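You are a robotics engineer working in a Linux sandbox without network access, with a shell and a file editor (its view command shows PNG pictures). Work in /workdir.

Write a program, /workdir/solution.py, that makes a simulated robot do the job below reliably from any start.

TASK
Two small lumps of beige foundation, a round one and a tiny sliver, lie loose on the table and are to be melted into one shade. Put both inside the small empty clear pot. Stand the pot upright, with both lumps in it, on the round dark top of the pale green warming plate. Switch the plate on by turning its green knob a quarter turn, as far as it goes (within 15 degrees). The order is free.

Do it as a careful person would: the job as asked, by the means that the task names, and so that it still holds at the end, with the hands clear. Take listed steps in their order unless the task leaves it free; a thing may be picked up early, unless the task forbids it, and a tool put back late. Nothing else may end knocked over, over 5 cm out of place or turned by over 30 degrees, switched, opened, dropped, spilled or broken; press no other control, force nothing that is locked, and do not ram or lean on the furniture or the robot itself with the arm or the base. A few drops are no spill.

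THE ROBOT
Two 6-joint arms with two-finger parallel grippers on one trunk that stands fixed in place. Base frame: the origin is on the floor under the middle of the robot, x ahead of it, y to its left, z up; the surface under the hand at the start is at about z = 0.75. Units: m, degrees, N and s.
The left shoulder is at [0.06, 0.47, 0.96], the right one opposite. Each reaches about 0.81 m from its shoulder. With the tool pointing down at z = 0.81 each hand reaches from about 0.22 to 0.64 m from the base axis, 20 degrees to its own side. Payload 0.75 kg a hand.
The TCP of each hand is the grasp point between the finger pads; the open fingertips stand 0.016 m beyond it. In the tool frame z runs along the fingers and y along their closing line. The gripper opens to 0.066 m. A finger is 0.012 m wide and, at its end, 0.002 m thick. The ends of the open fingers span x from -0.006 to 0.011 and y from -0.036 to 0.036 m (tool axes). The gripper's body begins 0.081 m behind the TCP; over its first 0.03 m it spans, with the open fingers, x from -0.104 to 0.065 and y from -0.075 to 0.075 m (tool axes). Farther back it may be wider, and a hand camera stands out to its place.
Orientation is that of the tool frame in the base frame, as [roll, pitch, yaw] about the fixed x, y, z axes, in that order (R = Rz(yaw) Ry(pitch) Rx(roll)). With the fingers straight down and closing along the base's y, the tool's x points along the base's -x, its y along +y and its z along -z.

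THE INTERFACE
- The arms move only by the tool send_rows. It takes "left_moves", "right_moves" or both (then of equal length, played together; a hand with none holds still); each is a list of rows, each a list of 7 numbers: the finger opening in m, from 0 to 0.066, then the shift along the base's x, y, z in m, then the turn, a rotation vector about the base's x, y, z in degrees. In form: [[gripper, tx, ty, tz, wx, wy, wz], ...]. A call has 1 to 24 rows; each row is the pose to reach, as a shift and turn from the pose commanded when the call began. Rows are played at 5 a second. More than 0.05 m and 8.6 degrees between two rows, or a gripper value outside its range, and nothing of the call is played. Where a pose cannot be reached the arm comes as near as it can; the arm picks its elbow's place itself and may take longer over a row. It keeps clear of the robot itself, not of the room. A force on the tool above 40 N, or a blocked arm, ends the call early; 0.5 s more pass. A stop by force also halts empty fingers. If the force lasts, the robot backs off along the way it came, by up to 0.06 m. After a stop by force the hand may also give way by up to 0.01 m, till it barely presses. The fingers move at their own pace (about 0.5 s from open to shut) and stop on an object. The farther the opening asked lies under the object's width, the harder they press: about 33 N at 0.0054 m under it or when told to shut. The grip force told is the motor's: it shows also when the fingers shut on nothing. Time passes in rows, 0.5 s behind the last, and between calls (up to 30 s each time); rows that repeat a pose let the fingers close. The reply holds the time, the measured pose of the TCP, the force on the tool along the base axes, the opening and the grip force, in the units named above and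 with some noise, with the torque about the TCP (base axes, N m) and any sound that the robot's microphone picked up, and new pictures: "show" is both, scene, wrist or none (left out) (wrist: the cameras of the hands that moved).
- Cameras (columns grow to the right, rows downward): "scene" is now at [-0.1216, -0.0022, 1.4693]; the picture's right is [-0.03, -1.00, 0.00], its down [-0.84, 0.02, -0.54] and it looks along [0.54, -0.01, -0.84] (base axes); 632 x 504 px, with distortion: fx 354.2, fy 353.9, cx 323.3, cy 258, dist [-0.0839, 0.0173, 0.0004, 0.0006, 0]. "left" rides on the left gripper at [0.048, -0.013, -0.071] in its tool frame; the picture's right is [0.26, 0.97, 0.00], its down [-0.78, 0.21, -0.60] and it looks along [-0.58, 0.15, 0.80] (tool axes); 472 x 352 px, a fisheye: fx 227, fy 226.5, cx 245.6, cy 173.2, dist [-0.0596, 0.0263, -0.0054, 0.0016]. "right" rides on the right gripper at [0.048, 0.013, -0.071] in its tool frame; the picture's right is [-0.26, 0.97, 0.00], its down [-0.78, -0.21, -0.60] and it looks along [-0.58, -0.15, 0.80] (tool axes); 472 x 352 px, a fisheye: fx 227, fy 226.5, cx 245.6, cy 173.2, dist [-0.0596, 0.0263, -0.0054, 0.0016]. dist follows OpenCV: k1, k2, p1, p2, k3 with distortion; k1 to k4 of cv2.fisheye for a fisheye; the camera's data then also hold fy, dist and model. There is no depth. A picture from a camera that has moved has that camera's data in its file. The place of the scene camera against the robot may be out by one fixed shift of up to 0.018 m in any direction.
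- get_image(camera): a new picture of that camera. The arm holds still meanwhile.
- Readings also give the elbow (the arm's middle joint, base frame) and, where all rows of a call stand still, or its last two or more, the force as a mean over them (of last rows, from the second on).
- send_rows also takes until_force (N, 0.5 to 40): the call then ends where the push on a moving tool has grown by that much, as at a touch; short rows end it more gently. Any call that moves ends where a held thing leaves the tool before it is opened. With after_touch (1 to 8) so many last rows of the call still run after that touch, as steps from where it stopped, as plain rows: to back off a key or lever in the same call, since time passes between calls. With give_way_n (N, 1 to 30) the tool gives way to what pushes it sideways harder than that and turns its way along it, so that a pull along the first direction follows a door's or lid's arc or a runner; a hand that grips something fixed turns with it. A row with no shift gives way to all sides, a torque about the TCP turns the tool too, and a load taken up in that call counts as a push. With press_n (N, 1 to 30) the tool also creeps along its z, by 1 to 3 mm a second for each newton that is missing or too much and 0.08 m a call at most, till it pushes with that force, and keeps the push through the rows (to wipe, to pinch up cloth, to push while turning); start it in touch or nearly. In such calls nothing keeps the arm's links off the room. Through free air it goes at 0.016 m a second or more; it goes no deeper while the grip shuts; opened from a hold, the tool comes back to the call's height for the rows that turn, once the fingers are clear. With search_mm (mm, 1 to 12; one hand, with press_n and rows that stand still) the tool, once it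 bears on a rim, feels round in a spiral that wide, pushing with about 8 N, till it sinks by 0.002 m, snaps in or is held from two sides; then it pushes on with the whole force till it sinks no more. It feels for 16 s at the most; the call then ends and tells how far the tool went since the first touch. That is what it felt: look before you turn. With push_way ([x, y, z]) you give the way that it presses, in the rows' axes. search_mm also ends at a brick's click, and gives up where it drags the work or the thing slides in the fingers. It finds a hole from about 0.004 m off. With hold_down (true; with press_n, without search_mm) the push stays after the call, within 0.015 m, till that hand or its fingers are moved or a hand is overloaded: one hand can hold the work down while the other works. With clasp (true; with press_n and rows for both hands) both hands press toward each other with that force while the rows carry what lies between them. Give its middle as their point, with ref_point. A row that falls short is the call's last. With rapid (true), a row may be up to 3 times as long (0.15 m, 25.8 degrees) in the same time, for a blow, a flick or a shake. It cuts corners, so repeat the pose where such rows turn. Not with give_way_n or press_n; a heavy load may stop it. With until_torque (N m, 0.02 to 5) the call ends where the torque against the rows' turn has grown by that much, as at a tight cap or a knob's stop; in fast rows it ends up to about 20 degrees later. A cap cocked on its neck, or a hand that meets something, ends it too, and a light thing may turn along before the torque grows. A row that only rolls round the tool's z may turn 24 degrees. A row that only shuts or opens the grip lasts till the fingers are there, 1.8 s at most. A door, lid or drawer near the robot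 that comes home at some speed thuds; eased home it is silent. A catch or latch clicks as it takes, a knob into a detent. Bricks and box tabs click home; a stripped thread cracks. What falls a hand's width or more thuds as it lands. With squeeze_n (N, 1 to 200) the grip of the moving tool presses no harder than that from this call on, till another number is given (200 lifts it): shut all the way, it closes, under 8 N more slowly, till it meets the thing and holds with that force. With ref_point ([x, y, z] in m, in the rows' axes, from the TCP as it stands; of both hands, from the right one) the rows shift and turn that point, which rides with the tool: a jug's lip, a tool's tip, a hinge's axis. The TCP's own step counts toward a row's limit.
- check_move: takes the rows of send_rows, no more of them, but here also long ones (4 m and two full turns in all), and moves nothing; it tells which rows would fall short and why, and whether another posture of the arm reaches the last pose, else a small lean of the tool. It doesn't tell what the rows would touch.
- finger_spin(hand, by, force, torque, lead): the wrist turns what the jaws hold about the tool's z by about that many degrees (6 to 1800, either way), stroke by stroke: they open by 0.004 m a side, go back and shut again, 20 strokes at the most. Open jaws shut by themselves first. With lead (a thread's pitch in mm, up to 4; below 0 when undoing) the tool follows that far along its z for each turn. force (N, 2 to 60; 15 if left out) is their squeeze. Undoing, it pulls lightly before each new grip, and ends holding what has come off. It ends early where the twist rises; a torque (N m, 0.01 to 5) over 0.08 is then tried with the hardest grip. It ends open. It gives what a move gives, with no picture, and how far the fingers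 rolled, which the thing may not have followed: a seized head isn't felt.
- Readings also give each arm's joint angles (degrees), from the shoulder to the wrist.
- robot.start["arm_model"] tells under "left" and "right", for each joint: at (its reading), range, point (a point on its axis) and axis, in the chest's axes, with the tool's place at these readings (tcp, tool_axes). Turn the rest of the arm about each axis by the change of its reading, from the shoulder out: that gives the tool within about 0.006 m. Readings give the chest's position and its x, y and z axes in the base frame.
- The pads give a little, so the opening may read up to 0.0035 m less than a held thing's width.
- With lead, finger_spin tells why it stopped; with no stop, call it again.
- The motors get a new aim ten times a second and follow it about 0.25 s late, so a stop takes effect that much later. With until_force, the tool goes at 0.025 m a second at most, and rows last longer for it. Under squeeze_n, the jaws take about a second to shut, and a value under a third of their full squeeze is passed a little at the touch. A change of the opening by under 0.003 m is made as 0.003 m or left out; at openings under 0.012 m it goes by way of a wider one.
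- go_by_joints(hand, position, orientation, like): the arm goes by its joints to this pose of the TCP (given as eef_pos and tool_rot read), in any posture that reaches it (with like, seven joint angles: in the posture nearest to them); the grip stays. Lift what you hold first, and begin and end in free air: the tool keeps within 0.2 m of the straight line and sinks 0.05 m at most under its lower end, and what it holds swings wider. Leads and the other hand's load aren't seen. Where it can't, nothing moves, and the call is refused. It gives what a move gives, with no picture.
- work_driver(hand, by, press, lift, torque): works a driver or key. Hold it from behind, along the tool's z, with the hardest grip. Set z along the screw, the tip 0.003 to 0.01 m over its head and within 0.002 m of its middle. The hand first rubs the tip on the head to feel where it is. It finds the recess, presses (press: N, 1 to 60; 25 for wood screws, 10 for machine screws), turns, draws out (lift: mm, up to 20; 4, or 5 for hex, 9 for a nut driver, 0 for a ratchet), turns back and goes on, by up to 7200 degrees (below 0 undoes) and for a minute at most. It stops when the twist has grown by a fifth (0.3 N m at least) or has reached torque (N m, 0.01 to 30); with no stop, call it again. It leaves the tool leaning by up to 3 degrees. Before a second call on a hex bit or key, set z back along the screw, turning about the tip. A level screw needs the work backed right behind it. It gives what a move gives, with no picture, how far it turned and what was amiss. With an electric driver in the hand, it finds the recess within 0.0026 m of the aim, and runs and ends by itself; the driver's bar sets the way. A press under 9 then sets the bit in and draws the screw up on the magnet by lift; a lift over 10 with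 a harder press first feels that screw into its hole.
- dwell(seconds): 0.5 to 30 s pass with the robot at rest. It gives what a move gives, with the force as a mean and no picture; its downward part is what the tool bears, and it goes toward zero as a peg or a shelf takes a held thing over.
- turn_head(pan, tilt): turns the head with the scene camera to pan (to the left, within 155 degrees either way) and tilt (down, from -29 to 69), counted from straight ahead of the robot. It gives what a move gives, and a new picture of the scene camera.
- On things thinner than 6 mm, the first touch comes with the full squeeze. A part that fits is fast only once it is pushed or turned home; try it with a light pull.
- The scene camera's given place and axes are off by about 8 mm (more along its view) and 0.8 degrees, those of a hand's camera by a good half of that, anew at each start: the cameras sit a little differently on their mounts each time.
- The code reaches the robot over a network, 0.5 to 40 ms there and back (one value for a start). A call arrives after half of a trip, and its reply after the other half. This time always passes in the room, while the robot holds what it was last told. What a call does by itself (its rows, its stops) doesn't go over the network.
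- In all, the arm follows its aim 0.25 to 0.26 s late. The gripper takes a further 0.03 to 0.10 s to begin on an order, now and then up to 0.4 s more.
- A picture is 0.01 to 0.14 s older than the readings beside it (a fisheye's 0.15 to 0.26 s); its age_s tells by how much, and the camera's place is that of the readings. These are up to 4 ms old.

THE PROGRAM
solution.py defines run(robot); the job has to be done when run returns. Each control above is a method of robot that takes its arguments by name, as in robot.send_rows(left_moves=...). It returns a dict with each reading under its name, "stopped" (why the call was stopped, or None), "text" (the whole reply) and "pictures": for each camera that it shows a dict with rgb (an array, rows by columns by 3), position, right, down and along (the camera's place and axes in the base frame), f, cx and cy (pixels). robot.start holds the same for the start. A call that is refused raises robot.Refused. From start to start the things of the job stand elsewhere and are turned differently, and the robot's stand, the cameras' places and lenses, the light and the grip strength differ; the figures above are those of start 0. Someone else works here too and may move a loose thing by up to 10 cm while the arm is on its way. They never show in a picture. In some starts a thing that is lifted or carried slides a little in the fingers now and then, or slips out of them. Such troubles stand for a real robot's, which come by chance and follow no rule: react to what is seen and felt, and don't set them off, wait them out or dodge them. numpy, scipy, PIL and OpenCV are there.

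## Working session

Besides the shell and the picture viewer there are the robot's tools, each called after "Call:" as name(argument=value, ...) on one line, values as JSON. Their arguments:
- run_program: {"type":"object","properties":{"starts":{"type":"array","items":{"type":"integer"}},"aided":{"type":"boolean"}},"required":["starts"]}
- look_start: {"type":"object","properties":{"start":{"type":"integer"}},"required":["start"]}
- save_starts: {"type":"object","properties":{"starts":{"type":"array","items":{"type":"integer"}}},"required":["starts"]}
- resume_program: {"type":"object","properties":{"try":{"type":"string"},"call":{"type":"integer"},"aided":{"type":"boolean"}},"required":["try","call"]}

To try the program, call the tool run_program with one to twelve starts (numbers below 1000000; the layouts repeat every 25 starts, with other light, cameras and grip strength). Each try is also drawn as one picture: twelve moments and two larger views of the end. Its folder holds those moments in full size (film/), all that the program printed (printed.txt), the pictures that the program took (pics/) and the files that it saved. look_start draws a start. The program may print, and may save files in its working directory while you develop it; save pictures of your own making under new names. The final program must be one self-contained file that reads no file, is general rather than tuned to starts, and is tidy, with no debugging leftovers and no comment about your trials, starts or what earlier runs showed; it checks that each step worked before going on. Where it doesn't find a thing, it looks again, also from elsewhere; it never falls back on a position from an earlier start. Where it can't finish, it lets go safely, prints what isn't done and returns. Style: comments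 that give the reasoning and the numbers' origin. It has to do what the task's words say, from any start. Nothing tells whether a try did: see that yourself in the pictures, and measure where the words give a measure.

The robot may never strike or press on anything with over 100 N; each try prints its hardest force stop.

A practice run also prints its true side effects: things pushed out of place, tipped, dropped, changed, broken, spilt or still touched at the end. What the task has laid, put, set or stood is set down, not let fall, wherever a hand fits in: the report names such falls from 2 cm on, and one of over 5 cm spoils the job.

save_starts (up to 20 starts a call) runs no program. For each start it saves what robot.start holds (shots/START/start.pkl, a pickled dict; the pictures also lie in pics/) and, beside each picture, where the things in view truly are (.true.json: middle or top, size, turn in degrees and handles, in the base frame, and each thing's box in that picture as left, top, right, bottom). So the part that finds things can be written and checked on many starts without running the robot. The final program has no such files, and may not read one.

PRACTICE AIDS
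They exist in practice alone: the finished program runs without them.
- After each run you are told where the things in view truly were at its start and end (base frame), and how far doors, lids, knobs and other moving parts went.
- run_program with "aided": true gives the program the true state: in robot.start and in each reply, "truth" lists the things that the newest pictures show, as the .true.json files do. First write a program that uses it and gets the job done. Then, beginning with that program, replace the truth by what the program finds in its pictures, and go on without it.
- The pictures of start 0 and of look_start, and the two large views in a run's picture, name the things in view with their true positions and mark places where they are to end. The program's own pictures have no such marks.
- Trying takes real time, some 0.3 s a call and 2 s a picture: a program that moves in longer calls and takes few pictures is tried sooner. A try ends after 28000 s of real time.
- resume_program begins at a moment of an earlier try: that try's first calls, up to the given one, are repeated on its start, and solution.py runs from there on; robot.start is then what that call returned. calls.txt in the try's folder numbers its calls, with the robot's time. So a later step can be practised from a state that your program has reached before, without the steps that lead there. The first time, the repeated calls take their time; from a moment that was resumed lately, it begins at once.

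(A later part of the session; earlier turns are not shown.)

```bash
cd /workdir && cat src/p2.py
```

```text
def blur(image, sigma):
    return cv2.GaussianBlur(image, (0, 0), sigma)


def circle(radius, z, count, facing=0.0, span=360.0):
    angles = (facing + span * ((np.arange(count) + 0.5) / count - 0.5)) * DEG
    return np.c_[radius * np.cos(angles), radius * np.sin(angles), np.full(count, z)]


def largest(mask):
    labels, _ = ndimage.label(mask)
    return labels == 1 + np.argmax(np.bincount(labels.ravel(), minlength=2)[1:])


def colours(view):
    bright = view.rgb[(view.grey > np.percentile(view.grey, 55)) & (view.rgb.max(2) < 250)]
    rgb = blur(view.rgb, 0.7) / np.median(bright / bright.mean(1, keepdims=True), 0)
    red, green, blue = np.moveaxis(rgb / (rgb.sum(2, keepdims=True) + 30), 2, 0)
    return red - blue, green - 0.7 * red - 0.3 * blue


def finger_corner(view, corner):
    guess = view.project(view.tcp + view.tool @ corner)
    behind = corner + [0, np.sign(corner[1]) * 0.002, -0.01]
    outward = guess - view.project(view.tcp + view.tool @ behind)
    pixels = guess + np.mgrid[-30:30:0.25, -30:30:0.25].transpose(1, 2, 0)
    grey = sample(view.grey, pixels)
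    finger = pixels[largest(grey < np.percentile(grey, [2, 75]).mean())]
    reach = finger @ outward / np.linalg.norm(outward)
    return finger[reach > reach.max() - 0.5].mean(0)


def find_lumps(view):
    warm = colours(view)[0]
    widest, least = (61, 0.05) if view.fisheye else (21, 0.016)
    warm -= cv2.morphologyEx(blur(warm, 2), cv2.MORPH_OPEN, np.ones((widest, widest)))
    white = np.percentile(view.grey, 80)
    labels, _ = ndimage.label(warm > least)
    lumps = []
    for n, (rows, cols) in enumerate(ndimage.find_objects(labels), 1):
        own = labels[rows, cols] == n
        if own.sum() < 3 or max(own.shape) > widest:
            continue
        pixels = np.mgrid[cols.start - 8:cols.stop + 8:1 / 3, rows.start - 8:rows.stop + 8:1 / 3].transpose(1, 2, 0)
        level = np.percentile(warm[rows, cols][own], 75)
        inside = (sample(warm, pixels) > level / 2) & (sample(np.pad(own, 1) * 1.0, pixels + 1 - [cols.start, rows.start]) > 0)
        inside = ndimage.binary_fill_holes(inside)
        middle = pixels[inside].mean(0)
        place = view.on_level(middle, TABLE + 0.005)
        size = 4 * np.sqrt(np.abs(np.linalg.eigvalsh(np.cov(view.rays(pixels[inside]).T))[1:])) * np.linalg.norm(place - view.place)
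        distance = ndimage.distance_transform_edt(~inside) / 3
        around = sample(view.grey, pixels[(distance > 3) & (distance < 6)])
        ground = np.percentile(around, 70)
        clear = np.mean(around > 0.75 * ground)
        kind = "round" if size[0] > 0.0105 else "sliver"
        shade = np.percentile(sample(view.grey, pixels[inside]), 25) / ground
        if (0.003 < size[1] < (0.022 if kind == "round" else 0.015) and clear > 0.6
                and ground > 0.5 * white and shade < 0.9 and on_table(place)):
            lumps.append(dict(kind=kind, pixel=middle, size=size, pixels=pixels[inside], clear=clear, level=level, shade=shade,
                              place=view.on_level(middle, TABLE + (0.006 if kind == "round" else 0.003))))
    return lumps


def on_table(place):
    return 0.17 < place[0] < 0.85 and abs(place[1]) < 0.6


def best_fit(view, score, guess, radius, step):
    """Move guess across the line of sight, then freely, to where score is best."""
    frame = np.linalg.svd((guess - view.place)[None])[2]
    grid = guess + np.mgrid[-radius:radius:step, -radius:radius:step].reshape(2, -1).T @ frame[1:]
    guess = grid[np.argmax(score(grid[:, None]))]
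    fit = optimize.minimize(lambda x: -score(guess + x @ frame), np.zeros(3), method="Nelder-Mead",
                            options=dict(initial_simplex=np.eye(4, 3, -1) * [4 * step, step, step], xatol=5e-5))
    return guess + fit.x @ frame, -fit.fun


def fit_cylinder(view, guess, radius, height, search):
    """Foot of a dark upright cylinder near guess, from its outline."""
    light = np.log(blur(view.grey, 1.0) + 20)
    slope = np.array(np.gradient(light)[::-1])
    slope /= np.linalg.norm(slope, axis=0) + 0.06
    for _ in range(2):
        near = heading(view.place - guess)
        side = np.linspace(0, height, 2 + int(6 * height / radius))[1:-1, None] * UP
        model = np.vstack([circle(radius, 0, 24, near, 180), radius * along(near + 90) + side,
                           circle(radius, height, 24, near + 180, 180), radius * along(near - 90) + side[::-1]])
        outline = view.project(guess + model)
        normal = (np.roll(outline, 1, 0) - np.roll(outline, -1, 0)) @ [[0, -1], [1, 0]]
        normal /= np.linalg.norm(normal, axis=1, keepdims=True)

        def score(foot):
            pixels = view.project(foot + model)
            return (sample(slope[0], pixels) @ normal[:, 0] + sample(slope[1], pixels) @ normal[:, 1]) / len(model)

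        step = 0.0015 / view.pixels_per_mm(guess)
        guess, quality = best_fit(view, score, guess, search, step)
        search = 2 * step
    return guess, quality


CELL = 0.002


def table_grid(x, y):
    return np.stack(np.broadcast_arrays(x[:, None], y, TABLE), -1)


GRID = table_grid(np.arange(0.18, 1.0, CELL), np.arange(-0.65, 0.65, CELL))


def from_above(view, image, points):
    """The picture's values at a grid of points; 0 where it does not reach."""
    offset = points - view.place
    ahead = offset @ view.axes[:, 2] > 0.5 * np.linalg.norm(offset, axis=-1)
    pixels = np.full(points.shape[:2] + (2,), -9, np.float32)
    pixels[ahead] = view.project(points[ahead])
    return cv2.remap(image.astype(np.float32), pixels, None, cv2.INTER_LINEAR)


def on_ring(plan, cells):
    """For each cell of a plan, its values at 32 points on a circle of that many cells round it."""
    return np.array([np.roll(plan, np.round(p[:2]).astype(int), (0, 1)) for p in circle(cells, 0, 32)])


def peaks(plan, points, count):
    tops = (plan == ndimage.maximum_filter(plan, 21)) & (plan > 0)
    return sorted(zip(plan[tops], points[tops]), key=lambda top: -top[0])[:count]


def thin_lines(view, width):
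    """How much darker than its surroundings each pixel is, for marks under width pixels wide."""
    grey = blur(view.grey, 0.7)
    size = max(int(width) | 1, 5)
    around = cv2.morphologyEx(grey, cv2.MORPH_CLOSE, cv2.getStructuringElement(cv2.MORPH_ELLIPSE, (size, size)))
    return np.sqrt(np.clip((around - grey) / (around + 20), 0, 0.2)) * (around > 70)


def bare_table(view):
    """Pixels that show the plain white top: bright, without colour and without edges."""
    grey = blur(view.grey, 1.0)
    rough = cv2.morphologyEx(grey, cv2.MORPH_GRADIENT, np.ones((3, 3))) > 0.07 * grey
    return (grey > 0.55 * np.percentile(grey, 80)) & (np.abs(colours(view)[0]) < 0.025) & ~rough


def find_rims(view, grid):
    points, step = grid + 0.014 * UP, grid[1, 0, 0] - grid[0, 0, 0]
    half = 0.0028 if view.fisheye else 0.0045
    light = np.log(from_above(view, blur(view.grey, 0.9 if view.fisheye else 0.4), points) + 20)
    inner, rim, outer = (on_ring(light, (0.0128 + d) / step) for d in (-half, 0, half))
    beside = np.minimum(inner, outer)
    glassy = (beside > np.log(0.5 * np.percentile(view.grey, 80) + 20)) & (beside - rim < 0.6)
    return peaks((np.clip((beside - rim) / 0.05, -0.3, 1) * glassy).mean(0), grid, 4)


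def find_plate(view):
    points = GRID + (DISC_Z - TABLE) * UP
    light = from_above(view, np.log(view.grey + 20), points)
    edge = np.percentile(on_ring(light, (DISC_R + 0.006) / CELL) - on_ring(light, (DISC_R - 0.005) / CELL), 25, axis=0)
    green = blur(colours(view)[1], 1.3)
    best, found = 0.0015, None
    for contrast, disc in peaks(edge, points, 8):
        knobs = disc + circle(KNOB_TO_DISC, KNOB_Z - DISC_Z, 90)
        greens = sample(green, view.project(knobs + KNOB_H / 2 * UP))
        score = min(contrast, 0.2) * greens.max()
        if score > best and greens.max() > 0.013:
            best, found = score, (disc, knobs[np.argmax(greens)])
    return found


def pointer_heading(view, knob):
    """Where the white line on the knob's top points."""
    angles = np.arange(0, 360, 2.0)
    out, side = np.array([along(a) for a in angles]), np.array([along(a + 90) for a in angles])
    line = knob + KNOB_H * UP + np.linspace(0.002, 0.009, 12)[:, None, None] * out
    grey = np.array([sample(view.grey, view.project(line + shift * side))
                     for shift in np.linspace(-0.003, 0.003, 25)])
    ridge = grey[8:-8] - np.maximum(grey[:-16], grey[16:])
    score = np.sqrt(np.clip(ridge, 0, None)).mean(1).max(0)
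    return angles[np.argmax(ndimage.gaussian_filter1d(score, 3, mode="wrap"))]


def beige_at(view, place, radius):
    """Area and middle of what is beige within radius of the line of sight to place."""
    frame = np.linalg.svd((place - view.place)[None])[2][1:]
    grid = np.mgrid[-radius:radius:0.0005, -radius:radius:0.0005].reshape(2, -1).T
    pixels = view.project(place + grid[np.hypot(*grid.T) < radius] @ frame)
    pixels = pixels[sample(colours(view)[0], pixels) > 0.06]
    return len(pixels) * 0.25, view.on_level(pixels, place[2]) if len(pixels) else None


def open_table(view):
    """For each cell of GRID, the share of bare table top within some 45 mm of it."""
    bare = from_above(view, bare_table(view), GRID) > 0.5
    return largest(ndimage.binary_opening(bare, iterations=3))


def cell(place):
    return tuple(np.clip(np.round((place - GRID[0, 0])[:2] / CELL).astype(int), 0, np.array(GRID.shape[:2]) - 1))


def pot_model(view, foot):
    to_camera = view.place - foot
    near, slant = heading(to_camera), np.hypot(*to_camera[:2]) / np.linalg.norm(to_camera)
    parts = [(circle(0.0127, 0.0155, 40), 1.0), (circle(0.0129, 0.013, 40), 0.6),
             (circle(0.0145, 0.0005, 20, near, 140), 2.5 * slant ** 2),
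             (circle(0.020, 0.018, 20, near + 180, 200), -1.0), (circle(0.020, -0.002, 20, near, 200), -1.0)]
    weights = np.concatenate([np.full(len(points), weight) for points, weight in parts])
    return np.vstack([points for points, _ in parts]), weights / weights[weights > 0].sum()


def fit_pot(view, guess, search):
    scale = view.pixels_per_mm(guess)
    lines = blur(thin_lines(view, 5 * scale), 0.5 * scale)
    for radius in (search, 0.002):
        model, weights = pot_model(view, guess)
        guess, quality = best_fit(view, lambda foot: sample(lines, view.project(foot + model)) @ weights,
                                  guess, radius, 0.001)
    return guess, quality
```

```bash
cd /workdir && wc src/p3.py && sed -n 1,330p src/p3.py
```

```text
  492  2617 23928 src/p3.py


LUMPS = ("sliver", "round")
RADIUS = {"sliver": 0.005, "round": 0.0075, "pot": POT_R}
TRAVEL_Z = TABLE + 0.085
HIGH_Z = TABLE + 0.125


class Job:
    def __init__(self, robot):
        self.robot = robot
        self.arms = [Arm(robot, side) for side in ("left", "right")]
        self.arm = None
        self.places = {}
        self.disc = self.knob = self.room = None
        self.scene_shift = np.zeros(3)
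        self.calibrated = self.switched_on = self.on_plate = False
        self.in_pot = set()
        self.held = None
        self.pull_left = 0.042
        self.sliver_heading = 0.0

    # Looking round.

    def park(self, arm):
        arm.anchor([0.28, arm.shoulder[1], 1.04, 0, 90])

    def scene(self, pan):
        view = View(self.robot.turn_head(pan=pan, tilt=50)["pictures"]["scene"])
        view.place += self.scene_shift
        return view

    def survey(self):
        for arm in [self.arm] if self.arm else self.arms:
            self.park(arm)
        wanted = {"plate", *LUMPS, *([] if self.on_plate else ["pot"])} - self.in_pot
        seen = {}
        for pan in (0, 22, -22):
            view = self.scene(pan)
            bare = open_table(view)
            openness = ndimage.uniform_filter(bare * 1.0, 45)
            ranked = [(lump["clear"] * openness[cell(lump["place"])] - 0.45, lump["kind"], lump["place"])
                      for lump in find_lumps(view)]
            ranked += [(score * min(openness[cell(place)] / 0.6, 1) - 0.42, "pot", place)
                       for score, place in find_rims(view, GRID)]
            for margin, name, place in sorted(ranked, key=lambda r: -r[0]):
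                if margin > 0:
                    seen.setdefault(name, place)
            if pan == 0:
                for name, place in seen.items():
                    bare |= np.linalg.norm((GRID - place)[..., :2], axis=-1) < RADIUS[name] + 0.016
                self.room = ndimage.distance_transform_edt(ndimage.binary_closing(bare, iterations=2)) * CELL
            plate = find_plate(view)
            if plate:
                seen.setdefault("plate", plate)
            if wanted <= set(seen):
                break
        dbg('survey', pan, {k: mm(v).round().tolist() for k, v in seen.items()})
        if "plate" in seen:
            disc, knob = seen.pop("plate")
            if self.disc is None or apart(disc, self.disc) > 0.025 or not self.switched_on:
                self.disc, self.knob = disc, knob
        self.places.update({name: place for name, place in seen.items() if name in wanted})
        if self.disc is None:
            raise Setback("the warming plate is not to be seen")
        self.arm = self.arm or min(self.arms, key=lambda arm: apart(arm.shoulder, self.disc))
        return seen

    def go_above(self, place, z, turn=0, beyond=0.0):
        arm = self.arm
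        point = at_height(place, z) + beyond * along(arm.bearing(place) + turn)
        if arm.aim[2] < z - 0.02:
            arm.move(at_height(arm.aim, z))
        arm.move(point, turn, arm.steepest(point, turn))

    def spot(self, view, name, near, within=0.15):
        if name == "pot":
            span = np.arange(-within - 0.02, within + 0.02, 0.001)
            found = [(score, place) for score, place in find_rims(view, table_grid(near[0] + span, near[1] + span))
                     if apart(place, near) < within and score > (0.25 if apart(place, near) < 0.008 else 0.42)]
            if not found:
                return None
            foot, quality = fit_pot(view, at_height(max(found, key=lambda f: f[0])[1], TABLE), 0.005)
            dbg('pot', ['%.2f' % f[0] for f in found], '%.2f' % quality, mm(foot))
            return at_height(view.on_level(view.project(foot + 0.014 * UP), TABLE + 0.014), TABLE)
        found = [lump for lump in find_lumps(view) if lump["kind"] == name and apart(lump["place"], near) < within]
        if not found:
            return None
        lump = max(found, key=lambda lump: lump["clear"] - 3 * apart(lump["place"], near))
        if name == "sliver":
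            outline = view.on_level(lump["pixels"], lump["place"][2])[:, :2]
            smear = 0.006 * (view.place - lump["place"])[:2] / (view.place - lump["place"])[2]
            self.sliver_heading = heading(np.linalg.eigh(np.cov(outline.T) - np.outer(smear, smear) / 12)[1][:, 1])
        dbg(name, mm(lump['place']), mm(lump['size']), '%.2f' % lump['clear'], '%.0f' % self.sliver_heading)
        return lump["place"]

    def locate(self, name, z=TRAVEL_Z):
        """Stand over a thing and measure its place; if it is gone, look round from higher up."""
        home = self.places.get(name, np.array([0.33, self.arm.shoulder[1] / 5, TABLE]))
        lookouts = [(home, z)] + [(home + shift, HIGH_Z) for shift in circle(0.08, 0, 5)]
        for place, height in lookouts[:1 if self.held else None]:
            if place is not home and (place[0] < 0.22 or apart(place, self.arm.shoulder) > 0.66):
                continue
            for _ in range(3):
                self.go_above(place, height, beyond=0.015)
                view = self.arm.look()
                expected, place, height = place, self.spot(view, name, place), z
                if place is None:
                    break
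                if apart(place, expected) < 0.012:
                    self.places[name] = place
                    return view
        raise Setback(f"the {name} is not where it was")

    # Calibration.

    def calibrate_camera(self):
        arm = self.arm
        view = arm.look()
        corners = np.array([[0.009, side * arm.opening() / 2, TIP[2]] for side in (-1, 1)])
        seen = [finger_corner(view, corner) for corner in corners]

        def miss(shift):
            arm.camera_shift = shift / 1000
            return (arm.locate(view).project(view.tcp + corners @ view.tool.T) - seen).ravel()

        fit = optimize.least_squares(miss, np.zeros(3))
        dbg('cam', fit.x, fit.fun)
        good = np.abs(fit.fun).max() < 2.5 and np.linalg.norm(fit.x) < 15
        arm.camera_shift = fit.x / 1000 * good
        return good

    def calibrate(self):
        arm = self.arm
        self.locate("round", HIGH_Z)
        place = self.places["round"]
        arm.grip(OPEN)
        for turn in (-40, -80, 0, 40, 80):
            self.go_above(place, TRAVEL_Z, turn * np.sign(arm.shoulder[1]))
            if self.calibrate_camera():
                break
        arm.grip(0.04)
        sights = []
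        for turn, dip, distance in ((-70, 90, 0.06), (-60, 62, 0.10), (0, 62, 0.10), (60, 62, 0.10),
                                    (70, 90, 0.06), (0, 90, 0.12), (0, 90, 0.03)):
            dip = min(dip, arm.steepest(place + distance * UP, turn))
            point = place - distance * arm.axes(np.r_[place, turn, dip])[:, 2]
            if arm.joints(np.r_[point, turn, dip])[2] < 44 * DEG:
                turn /= 2
                dip = min(dip, arm.steepest(place + distance * UP, turn))
                point = place - distance * arm.axes(np.r_[place, turn, dip])[:, 2]
            arm.move(point, turn, dip)
            view = arm.look()
            lumps = [lump for lump in find_lumps(view) if lump["kind"] == "round" and apart(lump["place"], place) < 0.035]
            sights += [(view, lump["pixel"]) for lump in lumps[:1]]

        def miss(x):
            arm.offsets, arm.lift = np.r_[0, x[:5]] * DEG, x[5] / 1000
            self.places["round"] = mark = place + np.r_[x[6:], 0] / 1000
            errors = [(arm.locate(v).project(mark) - pixel) / v.pixels_per_mm(mark) for v, pixel in sights]
            return np.r_[np.ravel(errors) / 0.6, (x[:6] - [-0.7, 0, 0, 0, 0, 0]) / [0.8, 0.6, 2.5, 1.5, 1.5, 3]]

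        fit = optimize.least_squares(miss, np.zeros(8), loss="soft_l1", f_scale=2)
        dbg('offsets', fit.x, fit.fun[:-6] * 0.6)
        if len(sights) < 5 or np.sqrt(np.mean(miss(fit.x) ** 2)) > 2.5:
            miss(np.zeros(8))
            raise Setback("the views of the round lump do not agree")
        self.calibrated = True
        measured = self.places["round"]
        shift = at_height(measured - self.survey().get("round", measured), 0)
        dbg('shift', mm(shift), 'true', mm(measured - self.robot.true('sand foundation piece')))
        if np.linalg.norm(shift) < 0.06:
            self.scene_shift = shift
            self.survey()

    # The plate and its knob.

    def measure_plate(self, search):
        view = self.arm.look()
        knob, knob_quality = fit_cylinder(view, self.knob, KNOB_R, KNOB_H, search)
        green = sample(colours(view)[1], view.project(knob + circle(0.005, 0.005, 12))).mean()
        disc, disc_quality = fit_cylinder(view, self.disc - 0.002 * UP + knob - self.knob, DISC_R, 0.002, 0.016)
        t = self.robot.true
        dbg('knob', mm(knob - t('knob') + .007 * UP), '%.2f %.3f' % (knob_quality, green), 'disc', mm(disc + .002 * UP - t('plate top')), '%.2f' % disc_quality, mm(apart(knob, disc)))
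        if knob_quality < 0.4 or green < 0.012 or disc_quality < 0.25 or abs(apart(knob, disc) - KNOB_TO_DISC) > 0.012:
            raise Setback("the warming plate is not where it was")
        level = (knob[2] + disc[2]) / 2
        self.knob = view.on_level(view.project(knob), level)
        self.disc = view.on_level(view.project(disc), level) + 0.002 * UP
        turned = wrap(heading(self.disc - self.knob) + 153 - pointer_heading(view, knob))
        dbg('turned %.0f' % turned, self.robot.T.get('warming plate knob', {}).get('now'), self.robot.T.get('warming plate top', {}).get('yaw'), mm(t('plate top')))
        return turned

    def view_plate(self):
        arm = self.arm
        point = at_height(self.knob, HIGH_Z) - 0.03 * along(arm.bearing(self.knob))
        if arm.aim[2] < HIGH_Z - 0.01:
            arm.move(at_height(arm.aim, HIGH_Z))
        arm.move(point, 0, min(arm.steepest(point, 0, self.knob_elbow()), 70))
        return self.measure_plate(0.035)

    def knob_elbow(self):
        arm = self.arm
        if arm.steepest(self.knob_grip(32), 32) > 65:
            return 48
        point = self.knob_grip(2)
        return next((elbow for elbow in (32, 34, 36) if arm.joints(np.r_[point, 2, arm.steepest(point, 2, elbow)])[1] < 80 * DEG), 38)

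    def knob_grip(self, turn):
        """Where the fingertips go so that the knob's axis passes through the pads, just above the housing."""
        slant = np.cos(self.arm.steepest(self.knob, turn, 34) * DEG)
        return self.knob + 0.007 * slant * along(self.arm.bearing(self.knob) + turn) + (0.004 + 0.005 * slant) * UP

    def work_knob(self, first, last, pull=0.0, squeeze=12):
        arm, elbow = self.arm, self.knob_elbow()
        arm.move(self.knob_grip(first) + 0.035 * UP, first, elbow=elbow)
        self.measure_plate(0.015)
        arm.move(self.knob_grip(first) + 0.015 * UP, elbow=elbow, step=0.01)
        arm.move(self.knob_grip(first), elbow=elbow, step=0.006, fine=True)
        dbg('knob grip', first, last, mm(pull), 'e', elbow, 'dip %.0f' % arm.aim[4], mm(arm.tip() - arm.aim[:3]))
        if abs(arm.grip(0, squeeze) - 2 * KNOB_R) > 0.004:
            raise Setback("the fingers did not close on the knob")
        self.knob, self.disc = (p - pull * along(arm.bearing(self.knob)) for p in (self.knob, self.disc))
        arm.move(self.knob_grip(last), last, elbow=elbow, step=0.004, free=False)
        arm.grip(0.036)
        arm.move(arm.aim[:3] + 0.06 * UP, elbow=elbow, step=0.015)
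        return self.measure_plate(0.02)

    def draw_plate(self, distance):
        distance = min(distance, self.pull_left)
        if distance > 0.006:
            before = self.disc
            turned = self.work_knob(6, 6, distance, squeeze=25)
            self.pull_left -= max(apart(before, self.disc), distance / 2)
            return turned

    def switch_on(self):
        arm = self.arm
        arm.grip(0.036)
        turned = self.view_plate()
        trails_clockwise = wrap(heading(self.disc - self.knob) - arm.bearing(self.knob)) > 0
        self.draw_plate(max(apart(self.knob, arm.shoulder) - 0.715,
                            (apart(self.disc, arm.shoulder) - 0.745) * trails_clockwise))
        squeeze, at_stop = 12, False
        for _ in range(9):
            widest = next((t for t in (32, 27, 22) if arm.steepest(self.knob_grip(t), t, self.knob_elbow()) > 37), 17)
            stroke = np.clip(100 - turned, 12, widest - 2)
            before, turned = turned, self.work_knob(2 + stroke, 2, squeeze=squeeze)
            at_stop = turned > 80 and before + stroke > 97
            if at_stop:
                break
            if turned - before < stroke / 2:
                squeeze = min(2 * squeeze, 33)
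        self.draw_plate(apart(self.disc, arm.shoulder) - 0.745)
        arm.fold()
        if not at_stop:
            raise Setback(f"the knob stands at {turned:.0f} degrees")
        self.switched_on = True

    # Picking up and setting down on the table.

    def clearance(self, points, name):
        """How far the nearest other thing is from these points on the table."""
        others = [other for other in self.places if other != name and other not in self.in_pot]
        return min(min([self.room[cell(p)]] + [apart(p, self.places[o]) - RADIUS[o] for o in others]) for p in points)

    def finger_room(self, name, place, turn):
        across = along(self.arm.bearing(place) + turn + 90)
        return self.clearance([place + across * side * (RADIUS[name] + 0.016) for side in (-1, 1)], name)

    def best_turn(self, name):
        arm, place = self.arm, at_height(self.places[name], TABLE)

        def cost(turn):
            askew = abs(wrap(arm.bearing(place) + turn - self.sliver_heading, 180)) if name == "sliver" else 0
            return 0.2 * abs(turn) + askew + 4000 * max(0.022 - self.finger_room(name, place, turn), 0)

        for turn in sorted(range(-90, 91, 10), key=cost):
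            dip = arm.steepest(place + 0.03 * UP, turn)
            if dip > 45 and arm.allows(np.r_[place - 0.01 * UP, turn, dip]):
                return turn, dip
        raise Setback(f"the {name} is out of reach")

    def pick(self, name, turn, dip):
        arm = self.arm
        slant = np.cos(dip * DEG)
        floor = TABLE + 0.005 * slant
        place = self.places[name]
        beyond = along(arm.bearing(place) + turn) * slant * (0.007 if name == "pot" else 0.004)
        arm.grip(2 * RADIUS[name] + 0.018)
        arm.move(at_height(place + beyond, max(arm.aim[2], TRAVEL_Z)), turn, dip)
        arm.move(at_height(place + beyond, floor + 0.035))
        view = arm.look()
        if name == "pot" and self.in_pot:
            area, seen = beige_at(view, at_height(place, TABLE + 0.008), 0.012)
            dbg('pot check', area)
            if area < 10:
                place = None
        else:
            place = self.spot(view, name, place, 0.012)
        if place is None:
            raise Setback(f"the {name} is not where it was")
        arm.move(at_height(place + beyond, floor + 0.022), step=0.01, fine=True)
        arm.move(at_height(place + beyond, floor + 0.005), step=0.008)
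        felt = arm.touch_down() - floor
        if felt > 0.009:
            raise Setback(f"a finger came down on something beside the {name}")
        if dip > 70:
            arm.lift -= felt
            arm.aim[2] -= felt
        else:
            floor += felt
        if name != "pot":
            area, outline = beige_at(arm.look(), place, RADIUS[name] + 0.007)
            if area < 10:
                raise Setback(f"the {name} is not between the fingers")
            place, width = outline.mean(0), 4 * np.std(outline @ arm.pose()[1][:, 1])
            dbg('down', area, mm(place - arm.tip()), mm(width))
        self.places[name] = place
        arm.move(at_height(place + beyond, floor + 0.0012), fine=True)
        self.held = name
        gap = arm.grip(0, 12) if name == "pot" else arm.grip(max(0.8 * width - 0.002, 0.001), 1.5)
        dbg(mm(gap), arm.read('grasp_force')); gap = arm.grip(arm.gap, 12 if name == 'pot' else 1.5)
        dbg('grip', name, turn, '%.0f' % dip, mm(gap), arm.read('grasp_force'), mm(arm.tip() - arm.aim[:3]))
        arm.move(at_height(arm.aim, floor + 0.03), step=0.01)
        dbg('lifted', mm(arm.opening()), arm.read('grasp_force'))
        if arm.opening() < POT_R if name == "pot" else beige_at(arm.look(), place, 0.005)[0] > 10:
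            raise Setback(f"the {name} did not come up")

    def carry(self, point, dip=None):
```

```bash
cd /workdir && sed -n 331,800p src/p3.py; cat src/dbg.py
```

```text
        """Move a held thing as low as what lies on the way allows."""
        arm = self.arm
        if min(self.room[cell(p)] for p in np.linspace(arm.aim[:3], point, 30)) < 0.02:
            arm.move(at_height(arm.aim, TABLE + 0.068), step=0.015)
            arm.move(at_height(point, TABLE + 0.068), dip=dip, step=0.02)
        arm.move(point, dip=dip, step=0.02)

    def set_pot_down(self, place):
        arm = self.arm
        slant = np.cos(arm.aim[4] * DEG)
        point = place + along(arm.bearing(place) + arm.aim[3]) * 0.007 * slant + 0.005 * slant * UP
        arm.move(point + 0.012 * UP, step=0.008)
        felt = arm.touch_down() - point[2]
        dbg('set down', mm(felt), mm(arm.tip() - point), mm(arm.opening()), arm.read_joints() / DEG)
        arm.grip(0.048)
        self.places["pot"] = place
        arm.fold()
        arm.move(at_height(arm.aim, max(arm.aim[2], place[2] + 0.07)), step=0.015)

    def suits_pot(self, place, dip):
        """Whether the pot can be taken from there with the hand in line with the arm at this dip."""
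        arm = self.arm
        behind = [place - d * along(arm.bearing(place)) for d in np.arange(0.04, 0.14 if dip < 55 else 0.05, 0.02)]
        return (self.finger_room("pot", place, 0) > 0.008 and self.clearance(behind, "pot") > 0.015
                and arm.allows(np.r_[at_height(place, TABLE - 0.008), 0, dip]))

    def shift_pot(self):
        """Take the pot to the nearest roomy part of the table."""
        arm, pot = self.arm, self.places["pot"]
        spots = [at_height(p, TABLE) for p in GRID[::5, ::5][self.room[::5, ::5] > 0.045]
                 if p[0] > 0.325 and 0.36 < apart(p, arm.shoulder) < 0.54 and self.clearance([p], "pot") > 0.05]
        spots.sort(key=lambda p: apart(p, pot))
        spot = next((p for p in spots if self.suits_pot(p, self.plate_stance()[1])), None)
        if spot is None:
            raise Setback("there is no room to move the pot to")
        turn, dip = self.best_turn("pot")
        dbg('shift pot', mm(spot))
        self.pick("pot", turn, min(dip, arm.steepest(spot + 0.03 * UP, turn)))
        self.carry(at_height(spot, arm.aim[2]))
        self.set_pot_down(spot)

    # The lumps.

    def look_into_pot(self):
        view = self.locate("pot")
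        area, outline = beige_at(view, self.places["pot"] + 0.007 * UP, 0.0125)
        middle = outline.mean(0) if area else self.places["pot"]
        dbg('in pot', area, mm(middle - self.places["pot"]))
        if area > 110:
            self.in_pot.add("round")
        else:
            self.in_pot = {"sliver"} if area > 10 else set()
        return middle - self.places["pot"]

    def fill_pot(self):
        arm = self.arm
        for _ in range(4):
            off_middle = at_height(self.look_into_pot(), 0)
            name = next((name for name in LUMPS if name not in self.in_pot), None)
            if name is None:
                return
            self.locate(name)
            if apart(self.places[name], self.places["pot"]) < 0.048:
                self.locate("pot")
                self.shift_pot()
                continue
            self.pick(name, *self.best_turn(name))
            arm.move(at_height(arm.aim, TABLE + 0.045), step=0.015)
            self.locate("pot", TABLE + 0.045)
            target = self.places["pot"]
            if self.in_pot:
                target = target - 0.0015 * along(heading(off_middle))
            slant = np.cos(arm.aim[4] * DEG)
            target = target + 0.004 * slant * along(arm.bearing(target))
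            arm.move(target + (POT_H + 0.012) * UP, step=0.01, fine=True)
            arm.move(target + (POT_H + (-0.005 if name == "sliver" and not self.in_pot else 0.001) + 0.005 * slant) * UP, step=0.005, fine=True)
            dbg('release', mm(arm.tip() - arm.aim[:3]), mm(arm.opening())); arm.look()
            dbg('true', mm(self.robot.true('sand foundation piece' if name == 'round' else 'almond foundation piece') - self.robot.true('sample pot')))
            arm.grip(arm.opening() + 0.0065)
            self.held = None
            nm = 'sand foundation piece' if name == 'round' else 'almond foundation piece'
            arm.look(); dbg('true', mm(self.robot.true(nm) - self.robot.true('sample pot')))
            self.robot.dwell(seconds=2)
            arm.look(); dbg('true', mm(self.robot.true(nm) - self.robot.true('sample pot')))
            arm.move(at_height(arm.aim, TABLE + 0.04), step=0.015)
            arm.look(); dbg('true', mm(self.robot.true(nm) - self.robot.true('sample pot')))
            arm.grip(0.04)
        raise Setback("the lumps do not stay in the pot")

    # The pot onto the plate.

    def plate_stance(self):
        """The point of the disc nearest its middle that the hand can serve, and the dip for it."""
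        arm = self.arm
        out = along(arm.bearing(self.disc))
        for short in np.arange(0, 0.027, 0.002):
            point = self.disc + (0.005 - short) * out
            dip = min(arm.steepest(point), arm.steepest(point + 0.045 * UP))
            if dip < 60:
                dip = max(min(arm.steepest(point, 0, 32), 60), 38)
            q = arm.joints(np.r_[point, 0, dip])
            if q[1] < 80.5 * DEG and q[2] > 30 * DEG:
                return self.disc - short * out, dip
        self.switched_on = False
        raise Setback("the warming plate is out of reach")

    def put_pot_on_plate(self):
        arm = self.arm
        dip = min(self.plate_stance()[1], arm.steepest(self.places["pot"] + 0.06 * UP))
        if not self.suits_pot(self.places["pot"], dip):
            self.shift_pot()
            self.locate("pot")
            dip = min(self.plate_stance()[1], arm.steepest(self.places["pot"] + 0.06 * UP))
        self.pick("pot", 0, dip)
        arm.move(at_height(arm.aim, TABLE + 0.068), step=0.015)
        arm.move(self.plate_stance()[0] + 0.045 * UP, step=0.015)
        view = arm.look()
        disc, quality = fit_cylinder(view, self.disc - 0.002 * UP, DISC_R, 0.002, 0.012)
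        dbg('disc', mm(disc + 0.002 * UP - self.disc), '%.2f' % quality)
        if quality < 0.25 or apart(disc, self.disc) > 0.012:
            raise Setback("the warming plate is not where it was")
        self.set_pot_down(self.plate_stance()[0])
        self.on_plate = True

    def check(self):
        turned = self.view_plate()
        area, outline = beige_at(self.arm.look(), self.places["pot"] + 0.008 * UP, 0.016)
        middle = outline.mean(0) if area else self.places["pot"]
        dbg('check', area, mm(middle - self.disc), 'true', mm(self.robot.true('sample pot') - self.robot.true('plate top')))
        self.arm.fold()
        self.survey()

    def withdraw(self):
        arm = self.arm
        if self.held or arm.gap == 0:
            arm.grip(min(arm.opening() + 0.016, OPEN))
            self.held = None
        arm.fold()
        arm.move(at_height(arm.aim, max(arm.aim[2], HIGH_Z)))

    def attempt(self):
        self.survey()
        if not self.calibrated:
            self.calibrate()
        if not self.switched_on:
            self.switch_on()
        if not self.on_plate:
            self.fill_pot()
            self.put_pot_on_plate()
        self.check()


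def run(robot):
    job = Job(robot)
    for _ in range(2):
        try:
            job.attempt()
            return
        except Setback as setback:
            print(setback)
            dbg('SETBACK', setback)
            job.withdraw()


import pickle, traceback
np.set_printoptions(precision=2, suppress=True, linewidth=170)
REC = []
def dbg(*a):
    print('[%d]' % (REC[0].n if REC else 0), *a, file=open('dbg.txt', 'a'))
def mm(x): return np.round(np.array(x, float) * 1000, 1)
class Rec:
    def __init__(s, robot):
        s.r = robot; s.log = [('start', {}, robot.start)]; s.Refused = robot.Refused; s.start = robot.start; s.n = 0; s.T = {}; s.note(robot.start)
    def note(s, o):
        for t in o.get('truth') or []:
            s.T[t['name'] + (' top' if 'top' in t else '')] = t
    def true(s, n):
        t = [t for k, t in s.T.items() if n in k]
        return np.array(t[0].get('centre', t[0].get('top'))) if t else np.full(3, np.nan)
    def __getattr__(s, n):
        f = getattr(s.r, n)
        def g(**k):
            o = f(**k); s.log.append((n, k, o)); s.n += 1; s.note(o)
            return o
        return g
    def tag(s, t): s.log.append(('tag', {}, t))
_look = Arm.look
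def _look2(s):
    v = _look(s); s.robot.tag(('view', v.place.copy(), v.axes.copy(), v.tcp.copy(), v.tool.copy(), float(s.read('finger_gap')))); return v
Arm.look = _look2
_run = run
def run(robot):
    rb = Rec(robot); REC[:] = [rb]
    try: _run(rb)
    finally: pickle.dump(rb.log, open('log.pkl', 'wb'))
```

```bash
cd /workdir && ls runs | tail -20; for d in runs/011*; do echo == $d; cat $d/dbg.txt | cut -c1-200 | tail -75; done
```

```text
005_start7
005_start9
006_start0
006_start4
007_start0
008_start12
008_start15
008_start17
008_start22
008_start23
008_start3
008_start4
008_start9
009_start0
009_start11
010_start0
010_start3
011_start0
011_start12
011_start3
== runs/011_start0
[3] survey 0 {'sliver': [271.0, 99.0, 753.0], 'pot': [368.0, 198.0, 750.0], 'round': [291.0, 18.0, 756.0], 'plate': [[774.0, 228.0, 774.0], [703.0, 216.0, 772.0]]}
[5] round [291.8  25.4 756. ] [14.1 15.1] 1.00 0
[8] cam [-1.22 -0.46  1.96] [-0.07  0.4   0.13 -0.43]
[23] offsets [-0.94  0.76 -1.46 -0.82  0.48 -0.87 -5.04 -6.86] [ 0.81  0.78  0.22 -0.12 -1.18 -0.34  1.02 -0.4   0.41  0.64  0.34 -0.19 -0.17  0.52]
[25] survey 0 {'sliver': [271.0, 99.0, 753.0], 'pot': [368.0, 198.0, 750.0], 'round': [291.0, 18.0, 756.0], 'plate': [[776.0, 228.0, 774.0], [705.0, 216.0, 772.0]]}
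[25] shift [-4.   0.3  0. ] true [-2.2 -1.5  0. ]
[27] survey 0 {'sliver': [268.0, 100.0, 753.0], 'pot': [362.0, 198.0, 750.0], 'round': [287.0, 18.0, 756.0], 'plate': [[770.0, 228.0, 774.0], [698.0, 220.0, 772.0]]}
[30] knob [ 0.  -6.8 -0.3] 0.69 0.036 disc [-4.2 -4.6  5.4] 0.56 68.0
[30] turned 1 0.0 -108.0 [769. 229. 774.]
[32] knob [-3.  -8.3  5.9] 0.53 0.035 disc [-2.4 -7.1  5.3] 0.54 72.6
[32] turned -3 0.0 -108.0 [769. 229. 774.]
[35] knob grip 32.0 2 0.0 e 32 dip 51 [-0.   0.9 -0.7]
[40] knob [-1.7 -6.9  1.4] 0.68 0.030 disc [-4.3 -6.   4.7] 0.59 69.4
[40] turned 28 28.0 -108.0 [769. 227. 774.]
[42] knob [-3.4 -7.6  5.5] 0.52 0.039 disc [-2.5 -6.5  4.5] 0.57 72.8
[42] turned 22 28.0 -108.0 [769. 227. 774.]
[44] knob grip 32.0 2 0.0 e 32 dip 50 [ 0.4  0.7 -0. ]
[49] knob [-0.7 -7.6  2. ] 0.67 0.038 disc [-3.5 -6.1  5.4] 0.60 69.3
[49] turned 63 60.6 -107.0 [769. 226. 774.]
[51] knob [-2.7 -8.3  5.6] 0.54 0.038 disc [-2.5 -6.9  4.9] 0.54 72.3
[51] turned 57 60.6 -107.0 [769. 226. 774.]
[55] knob grip 32.0 2 0.0 e 32 dip 50 [-0.1  0.8 -0.5]
[60] knob [-2.5 -7.2  0.5] 0.67 0.038 disc [-4.9 -6.   3.7] 0.62 69.4
[60] turned 95 90.0 -109.0 [769. 225. 774.]
[62] knob [-4.  -6.9  6.3] 0.52 0.034 disc [-6.  -6.7  6.7] 0.47 69.5
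[62] turned 85 90.0 -109.0 [769. 225. 774.]
[66] knob grip 14.0 2 0.0 e 32 dip 58 [ 0.4  0.4 -0.7]
[71] knob [-1.2 -8.2  1.4] 0.66 0.038 disc [-3.8 -6.9  5.1] 0.58 69.1
[71] turned 94 90.0 -110.0 [768. 225. 774.]
[75] pot ['0.74'] 0.23 [362.8 195.9 751.4]
[75] in pot 0.0 [0. 0. 0.]
[77] sliver [267.6  98.4 753. ] [4.  9.2] 1.00 179
[82] sliver [267.5  98.3 753. ] [4.  9.7] 1.00 179
[89] touch [754.9 754.8 752.1 751.7 751.2 751.2]
[91] down 36.25 [-0.4 -2.1  3. ] 4.5
[96] 1.6 2.4
[97] grip sliver 60 90 1.4 2.3 [ 1.1 -0.4  0.7]
[98] lifted 1.4 2.6
[102] pot ['0.81'] 0.27 [362.6 195.6 751.1]
[105] release [0.7 0.4 0.4] 1.4
[106] true [0. 1. 5.]
[108] true [-3.  0. -1.]
[110] true [-4.  1. -1.]
[112] true [-10.   4.   0.]
[116] pot ['0.72'] 0.23 [363.3 195.5 748. ]
[116] in pot 11.25 [-10.    2.8   7. ]
[118] round [286.4  17.7 756. ] [14.4 15.7] 1.00 179
[123] round [286.5  18.4 756. ] [15.1 16.7] 1.00 179
[130] touch [754.  752.1 751.8 750.3 750.3 750.3]
[132] down 220.0 [ 0.  -1.6  6. ] 16.3
[134] 14.2 1.3
[135] grip round 0 90 14.2 1.8 [ 0.2  0.1 -1.2]
[136] lifted 14.2 1.0
[140] pot ['0.81'] 0.28 [362.6 195.3 750.4]
[143] release [0.8 0.  0.4] 14.2
[144] true [ 2. -1. 16.]
[146] true [ 0. -1.  0.]
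[148] true [ 0. -1.  0.]
[150] true [ 0. -1.  0.]
[154] pot ['0.49'] 0.20 [363.3 195.4 747. ]
[154] in pot 223.0 [-0.  -0.5  7. ]
[159] pot check 211.5
[167] touch [757.9 756.2 755.6 755.4 755.3]
[172] 29.6 10.1
[173] grip pot 0 38 29.6 10.1 [ 0.6  0.1 -0.1]
[174] lifted 29.6 9.6
[178] disc [-1.3 -1.2  1.6] 0.53
[187] touch [791.2 789.6 786.5 785.4 785.  783.4 783.3 783.3 783.2]
[188] set down 2.1 [-1.9  0.8  2.1] 29.6 [-19.6   78.93  30.57   1.5   20.5   -0.4 ]
[195] knob [-0.1 -6.9  0.2] 0.67 0.038 disc [-3.2 -5.3  4.9] 0.62 68.5
[195] turned 94 90.0 -110.0 [768. 225. 774.]
[196] check 183.75 [-2.3  1.5  8.7] true [-8.  3.  9.]
[200] survey 0 {'plate': [[770.0, 224.0, 774.0], [698.0, 216.0, 772.0]]}
== runs/011_start12
[3] survey 0 {'sliver': [275.0, 106.0, 753.0], 'round': [294.0, 27.0, 756.0], 'pot': [428.0, 26.0, 750.0], 'plate': [[646.0, 232.0, 774.0], [576.0, 215.0, 772.0]]}
[5] round [283.6  14.2 756. ] [14.5 15.4] 1.00 0
[7] round [283.3  14.8 756. ] [14.3 15.3] 1.00 0
[10] cam [-1.03 -0.54 -3.3 ] [-0.03  0.15  0.05 -0.16]
[25] offsets [-0.02 -0.17  1.33  0.88  0.85 -2.05  5.98  5.73] [ 0.6   0.58  1.07 -0.2  -0.84 -0.03  0.48  0.24  0.2  -0.    0.62 -1.59 -0.72  0.15]
[27] survey 0 {'sliver': [275.0, 106.0, 753.0], 'round': [294.0, 27.0, 756.0], 'pot': [428.0, 26.0, 750.0], 'plate': [[646.0, 232.0, 774.0], [576.0, 215.0, 772.0]]}
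[27] shift [-4.7 -6.7  0. ] true [0.2 0.5 0. ]
[29] survey 0 {'sliver': [270.0, 100.0, 753.0], 'round': [289.0, 20.0, 756.0], 'pot': [424.0, 20.0, 750.0], 'plate': [[642.0, 226.0, 774.0], [572.0, 209.0, 772.0]]}
[32] knob [ 0.8  2.9 -3.7] 0.71 0.038 disc [-3.1  3.   2. ] 0.57 68.3
[32] turned -2 0.0 -103.0 [649. 225. 774.]
[34] knob [-1.3  3.1 -1. ] 0.67 0.037 disc [-2.2  3.2  0.3] 0.37 71.2
[34] turned 3 0.0 -103.0 [649. 225. 774.]
[37] knob grip 32.0 2 0.0 e 48 dip 81 [ 0.4 -0.5 -0.3]
[42] knob [-1.6  3.2 -0.2] 0.70 0.041 disc [-1.9  2.9  1.7] 0.53 70.7
[42] turned 24 24.3 -103.0 [648. 225. 774.]
[44] knob [-2.3  2.  -1.2] 0.67 0.038 disc [-1.9  1.2  0.1] 0.38 71.3
[44] turned 26 24.3 -103.0 [648. 225. 774.]
[46] knob grip 32.0 2 0.0 e 48 dip 81 [ 0.2  0.6 -0.3]
[51] knob [-1.5  4.3 -2.1] 0.70 0.038 disc [-2.7  3.6  0.7] 0.52 70.2
[51] turned 56 54.3 -101.0 [649. 223. 774.]
[53] knob [-1.2  3.1 -0.9] 0.65 0.044 disc [-1.9  3.   1.1] 0.39 70.9
[53] turned 59 54.3 -101.0 [649. 223. 774.]
[57] knob grip 32.0 2 0.0 e 48 dip 80 [ 1.  -0.1 -0.2]
[62] knob [-1.7  4.   0.1] 0.68 0.041 disc [-2.4  3.   2.8] 0.52 70.2
[62] turned 93 89.7 -100.0 [649. 222. 774.]
[64] knob [-2.2  3.7 -0.3] 0.68 0.042 disc [-3.4  3.3  2.3] 0.48 69.9
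[64] turned 94 89.7 -100.0 [649. 222. 774.]
[67] knob grip 14.0 2 0.0 e 48 dip 81 [-0.1 -0.2 -0.2]
[72] knob [-2.5  3.4 -0.2] 0.68 0.043 disc [-3.   2.7  1.3] 0.53 70.6
[72] turned 94 90.0 -99.0 [649. 222. 774.]
[74] pot ['0.87'] 0.28 [427.7  19.8 752.1]
[74] in pot 0.0 [0. 0. 0.]
[76] sliver [269.4 100.5 753. ] [3.9 9.2] 1.00 176
[81] sliver [269.3 100.4 753. ] [4.  9.7] 1.00 176
[89] touch [755.  754.3 753.  751.4 750.7 750.6 750.6]
[91] down 40.0 [ 0.6 -0.4  2.9] 4.9
[93] 2.1 1.2
[94] grip sliver 60 90 2.1 1.5 [ 0.5 -0.4 -0.7]
[95] lifted 2.1 1.2
[98] !! stopped in row 13 (left hand): the held thing left the tool; the commanded pose is now the measured one clock: 155.4
left_eef_pos: [0.4346, 0.0043, 0.812]
left_tool_rot: [-178.6, 13.6, 131.5]
left_contact_force: [9.7, -11.8, 1.4]
left_moment: [0.35, 0.19, -0.03]
left_finger_gap: 0.0021
left_grasp_force: 0.8
left_joint angles: [50.9, 50.0, 0.0, 59.7, 1.1, 56.7, 1.7]
left_elbow: [0.2289, 0.262, 1.1069]

[98] SETBACK a move ended early: stopped in row 13 (left hand): the held thing left the tool; the commanded pose is now the measured one
[102] survey 0 {'sliver': [485.0, 12.0, 753.0], 'round': [289.0, 20.0, 756.0], 'pot': [386.0, 110.0, 750.0], 'plate': [[642.0, 222.0, 774.0], [574.0, 200.0, 772.0]]}
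[104] pot ['0.78'] 0.24 [387.9 110.7 750. ]
[104] in pot 0.0 [0. 0. 0.]
[106] sliver [488.5  10.9 753. ] [ 3.2 10.6] 1.00 104
[111] sliver [488.2  10.7 753. ] [ 2.9 10.9] 1.00 101
[121] touch [755.2 753.5 752.9 752.8 752.7]
[123] down 30.5 [ 0.8  1.4 -0.3] 3.3
[128] 1.4 2.4
[129] grip sliver -30 65 1.4 2.7 [0.4 0.4 0.3]
[130] lifted 1.4 2.6
[134] pot ['0.85'] 0.27 [387.8 111.1 750.4]
[138] release [ 0.   0.  -0.3] 1.4
[139] true [-2.  2.  6.]
[141] true [ 3.  3. -4.]
[143] true [ 3.  3. -4.]
[145] true [ 3.  3. -4.]
[149] pot ['0.74'] 0.25 [387.3 111.  751.3]
[149] in pot 119.25 [2.2 2.8 7. ]
[158] SETBACK the sliver is not where it was
== runs/011_start3
[3] survey 0 {'sliver': [317.0, 102.0, 753.0], 'round': [336.0, 20.0, 756.0], 'pot': [256.0, 78.0, 750.0], 'plate': [[836.0, 230.0, 774.0], [802.0, 294.0, 772.0]]}
[5] round [347.3  17.5 756. ] [14.5 15.7] 1.00 0
[8] cam [ 5.32  6.07 -0.86] [-0.09  0.5   0.14 -0.52]
[23] offsets [ -0.42   0.05  -3.93  -0.51  -1.25  -0.56 -16.23  -7.31] [ 0.26 -0.25 -0.41 -0.13 -0.35  0.3   0.31 -0.32 -0.77  0.71 -0.28 -0.44  0.11 -0.03]
[25] survey 0 {'sliver': [317.0, 102.0, 753.0], 'round': [336.0, 20.0, 756.0], 'pot': [256.0, 78.0, 750.0], 'plate': [[836.0, 230.0, 774.0], [802.0, 294.0, 772.0]]}
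[25] shift [-5.  -9.5  0. ] true [-7.9 -9.8  0. ]
[27] survey 0 {'sliver': [312.0, 93.0, 753.0], 'round': [331.0, 10.0, 756.0], 'pot': [252.0, 68.0, 750.0], 'plate': [[830.0, 222.0, 774.0], [796.0, 286.0, 772.0]]}
[30] knob [ -1.  -17.6   3.4] 0.71 0.038 disc [ -3.9 -16.6   6.1] 0.73 69.3
[30] turned 5 0.0 -179.0 [819. 229. 774.]
[32] knob [ -1.6 -18.5   1.8] 0.66 0.045 disc [ -5.7 -17.7   4.6] 0.71 68.9
[32] turned 10 0.0 -179.0 [819. 229. 774.]
[35] knob grip 6 6 33.7 e 32 dip 35 [-0.2 -1.   0.2]
[40] knob [ -1.7 -16.8   2.6] 0.71 0.039 disc [ -3.8 -15.2   4.8] 0.71 69.9
[40] turned 6 0.6 -174.0 [791. 240. 774.]
[42] knob [ -0.8 -18.    1.4] 0.69 0.045 disc [ -5.1 -17.2   4.7] 0.71 69.5
[42] turned 13 0.6 -174.0 [791. 240. 774.]
[48] knob grip 27.0 2 0.0 e 32 dip 41 [ 0.6 -0.3  1.4]
[53] knob [ -3.3 -17.    0.4] 0.70 0.038 disc [ -5.5 -16.5   2.2] 0.71 70.0
[53] turned 24 19.3 -174.0 [791. 241. 774.]
[55] knob [ -1.  -18.    0.8] 0.68 0.045 disc [ -5.8 -18.6   4. ] 0.69 69.6
[55] turned 31 19.3 -174.0 [791. 241. 774.]
[57] knob grip 32.0 2 0.0 e 32 dip 36 [-0.2 -0.1 -0.5]
[62] knob [ -3.6 -17.2   1.6] 0.69 0.039 disc [ -5.1 -16.4   3.2] 0.71 70.1
[62] turned 50 45.7 -173.0 [791. 241. 774.]
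[64] knob [ -1.1 -17.4   1.7] 0.68 0.046 disc [ -5.2 -17.4   5. ] 0.70 69.5
[64] turned 53 45.7 -173.0 [791. 241. 774.]
[70] knob grip 32.0 2 0.0 e 32 dip 37 [ 0.3 -0.4 -0.3]
[75] knob [ -2.1 -16.9   2.4] 0.71 0.039 disc [ -3.8 -16.7   5. ] 0.71 69.7
[75] turned 79 74.6 -173.0 [790. 242. 774.]
[77] knob [ -2.8 -17.3   1. ] 0.70 0.044 disc [ -5.2 -17.6   3.8] 0.70 69.7
[77] turned 77 74.6 -173.0 [790. 242. 774.]
[83] knob grip 23.15694664578416 2 0.0 e 32 dip 45 [1.8 0.5 2.4]
[88] knob [ -2.2 -17.8   1.9] 0.71 0.039 disc [ -5.1 -16.5   4.3] 0.72 69.8
[88] turned 94 90.0 -174.0 [789. 242. 774.]
[90] knob [ -1.9 -17.7   1.1] 0.70 0.041 disc [ -5.5 -16.3   3.8] 0.64 69.3
[90] turned 92 90.0 -174.0 [789. 242. 774.]
[96] knob grip 6 6 11.1 e 32 dip 50 [ 1.6 -0.4  3.3]
[101] knob [ -2.6 -17.3   2.4] 0.72 0.039 disc [ -4.2 -16.2   5. ] 0.71 69.7
[101] turned 93 90.0 -173.0 [778. 247. 774.]
[105] pot ['0.92'] 0.32 [256.5  67.7 749.6]
[105] in pot 0.0 [0. 0. 0.]
[107] sliver [314.2  90.3 753. ] [3.8 9.7] 1.00 177
[112] sliver [312.9  90.8 753. ] [ 3.9 10.1] 1.00 176
[120] touch [754.8 754.8 751.9 750.8 750.8 750.7]
[122] down 37.25 [ 0.5 -2.8  3. ] 4.3
[125] !! stopped in row 3 (left hand): the held thing left the tool; the commanded pose is now the measured one clock: 200.2
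left_eef_pos: [0.3241, 0.0979, 0.7657]
left_tool_rot: [177.5, 1.7, 169.8]
left_contact_force: [-2.1, 1.2, -0.3]
left_mean force: [-0.99, 0.97, 0.04]
left_moment: [-0.24, -0.22, -0.03]
left_finger_gap: 0.0023
left_grasp_force: 1.4
left_joint angles: [55.9, 37.8, 0.0, 92.9, -3.8, 50.1, 48
[125] SETBACK a move ended early: stopped in row 3 (left hand): the held thing left the tool; the commanded pose is now the measured one
[131] survey -22 {'round': [331.0, 10.0, 756.0], 'pot': [252.0, 68.0, 750.0], 'plate': [[788.0, 240.0, 774.0], [750.0, 301.0, 772.0]]}
[133] pot ['0.88'] 0.30 [256.   68.4 749.8]
[133] in pot 0.0 [0. 0. 0.]
[140] sliver [309.3  64.6 753. ] [ 8.2 13.4] 0.82 72
[147] sliver [310.1  68.9 753. ] [ 9.1 13.3] 1.00 94
[152] sliver [308.   68.5 753. ] [ 8.6 13.7] 1.00 92
[154] SETBACK the sliver is not where it was
```

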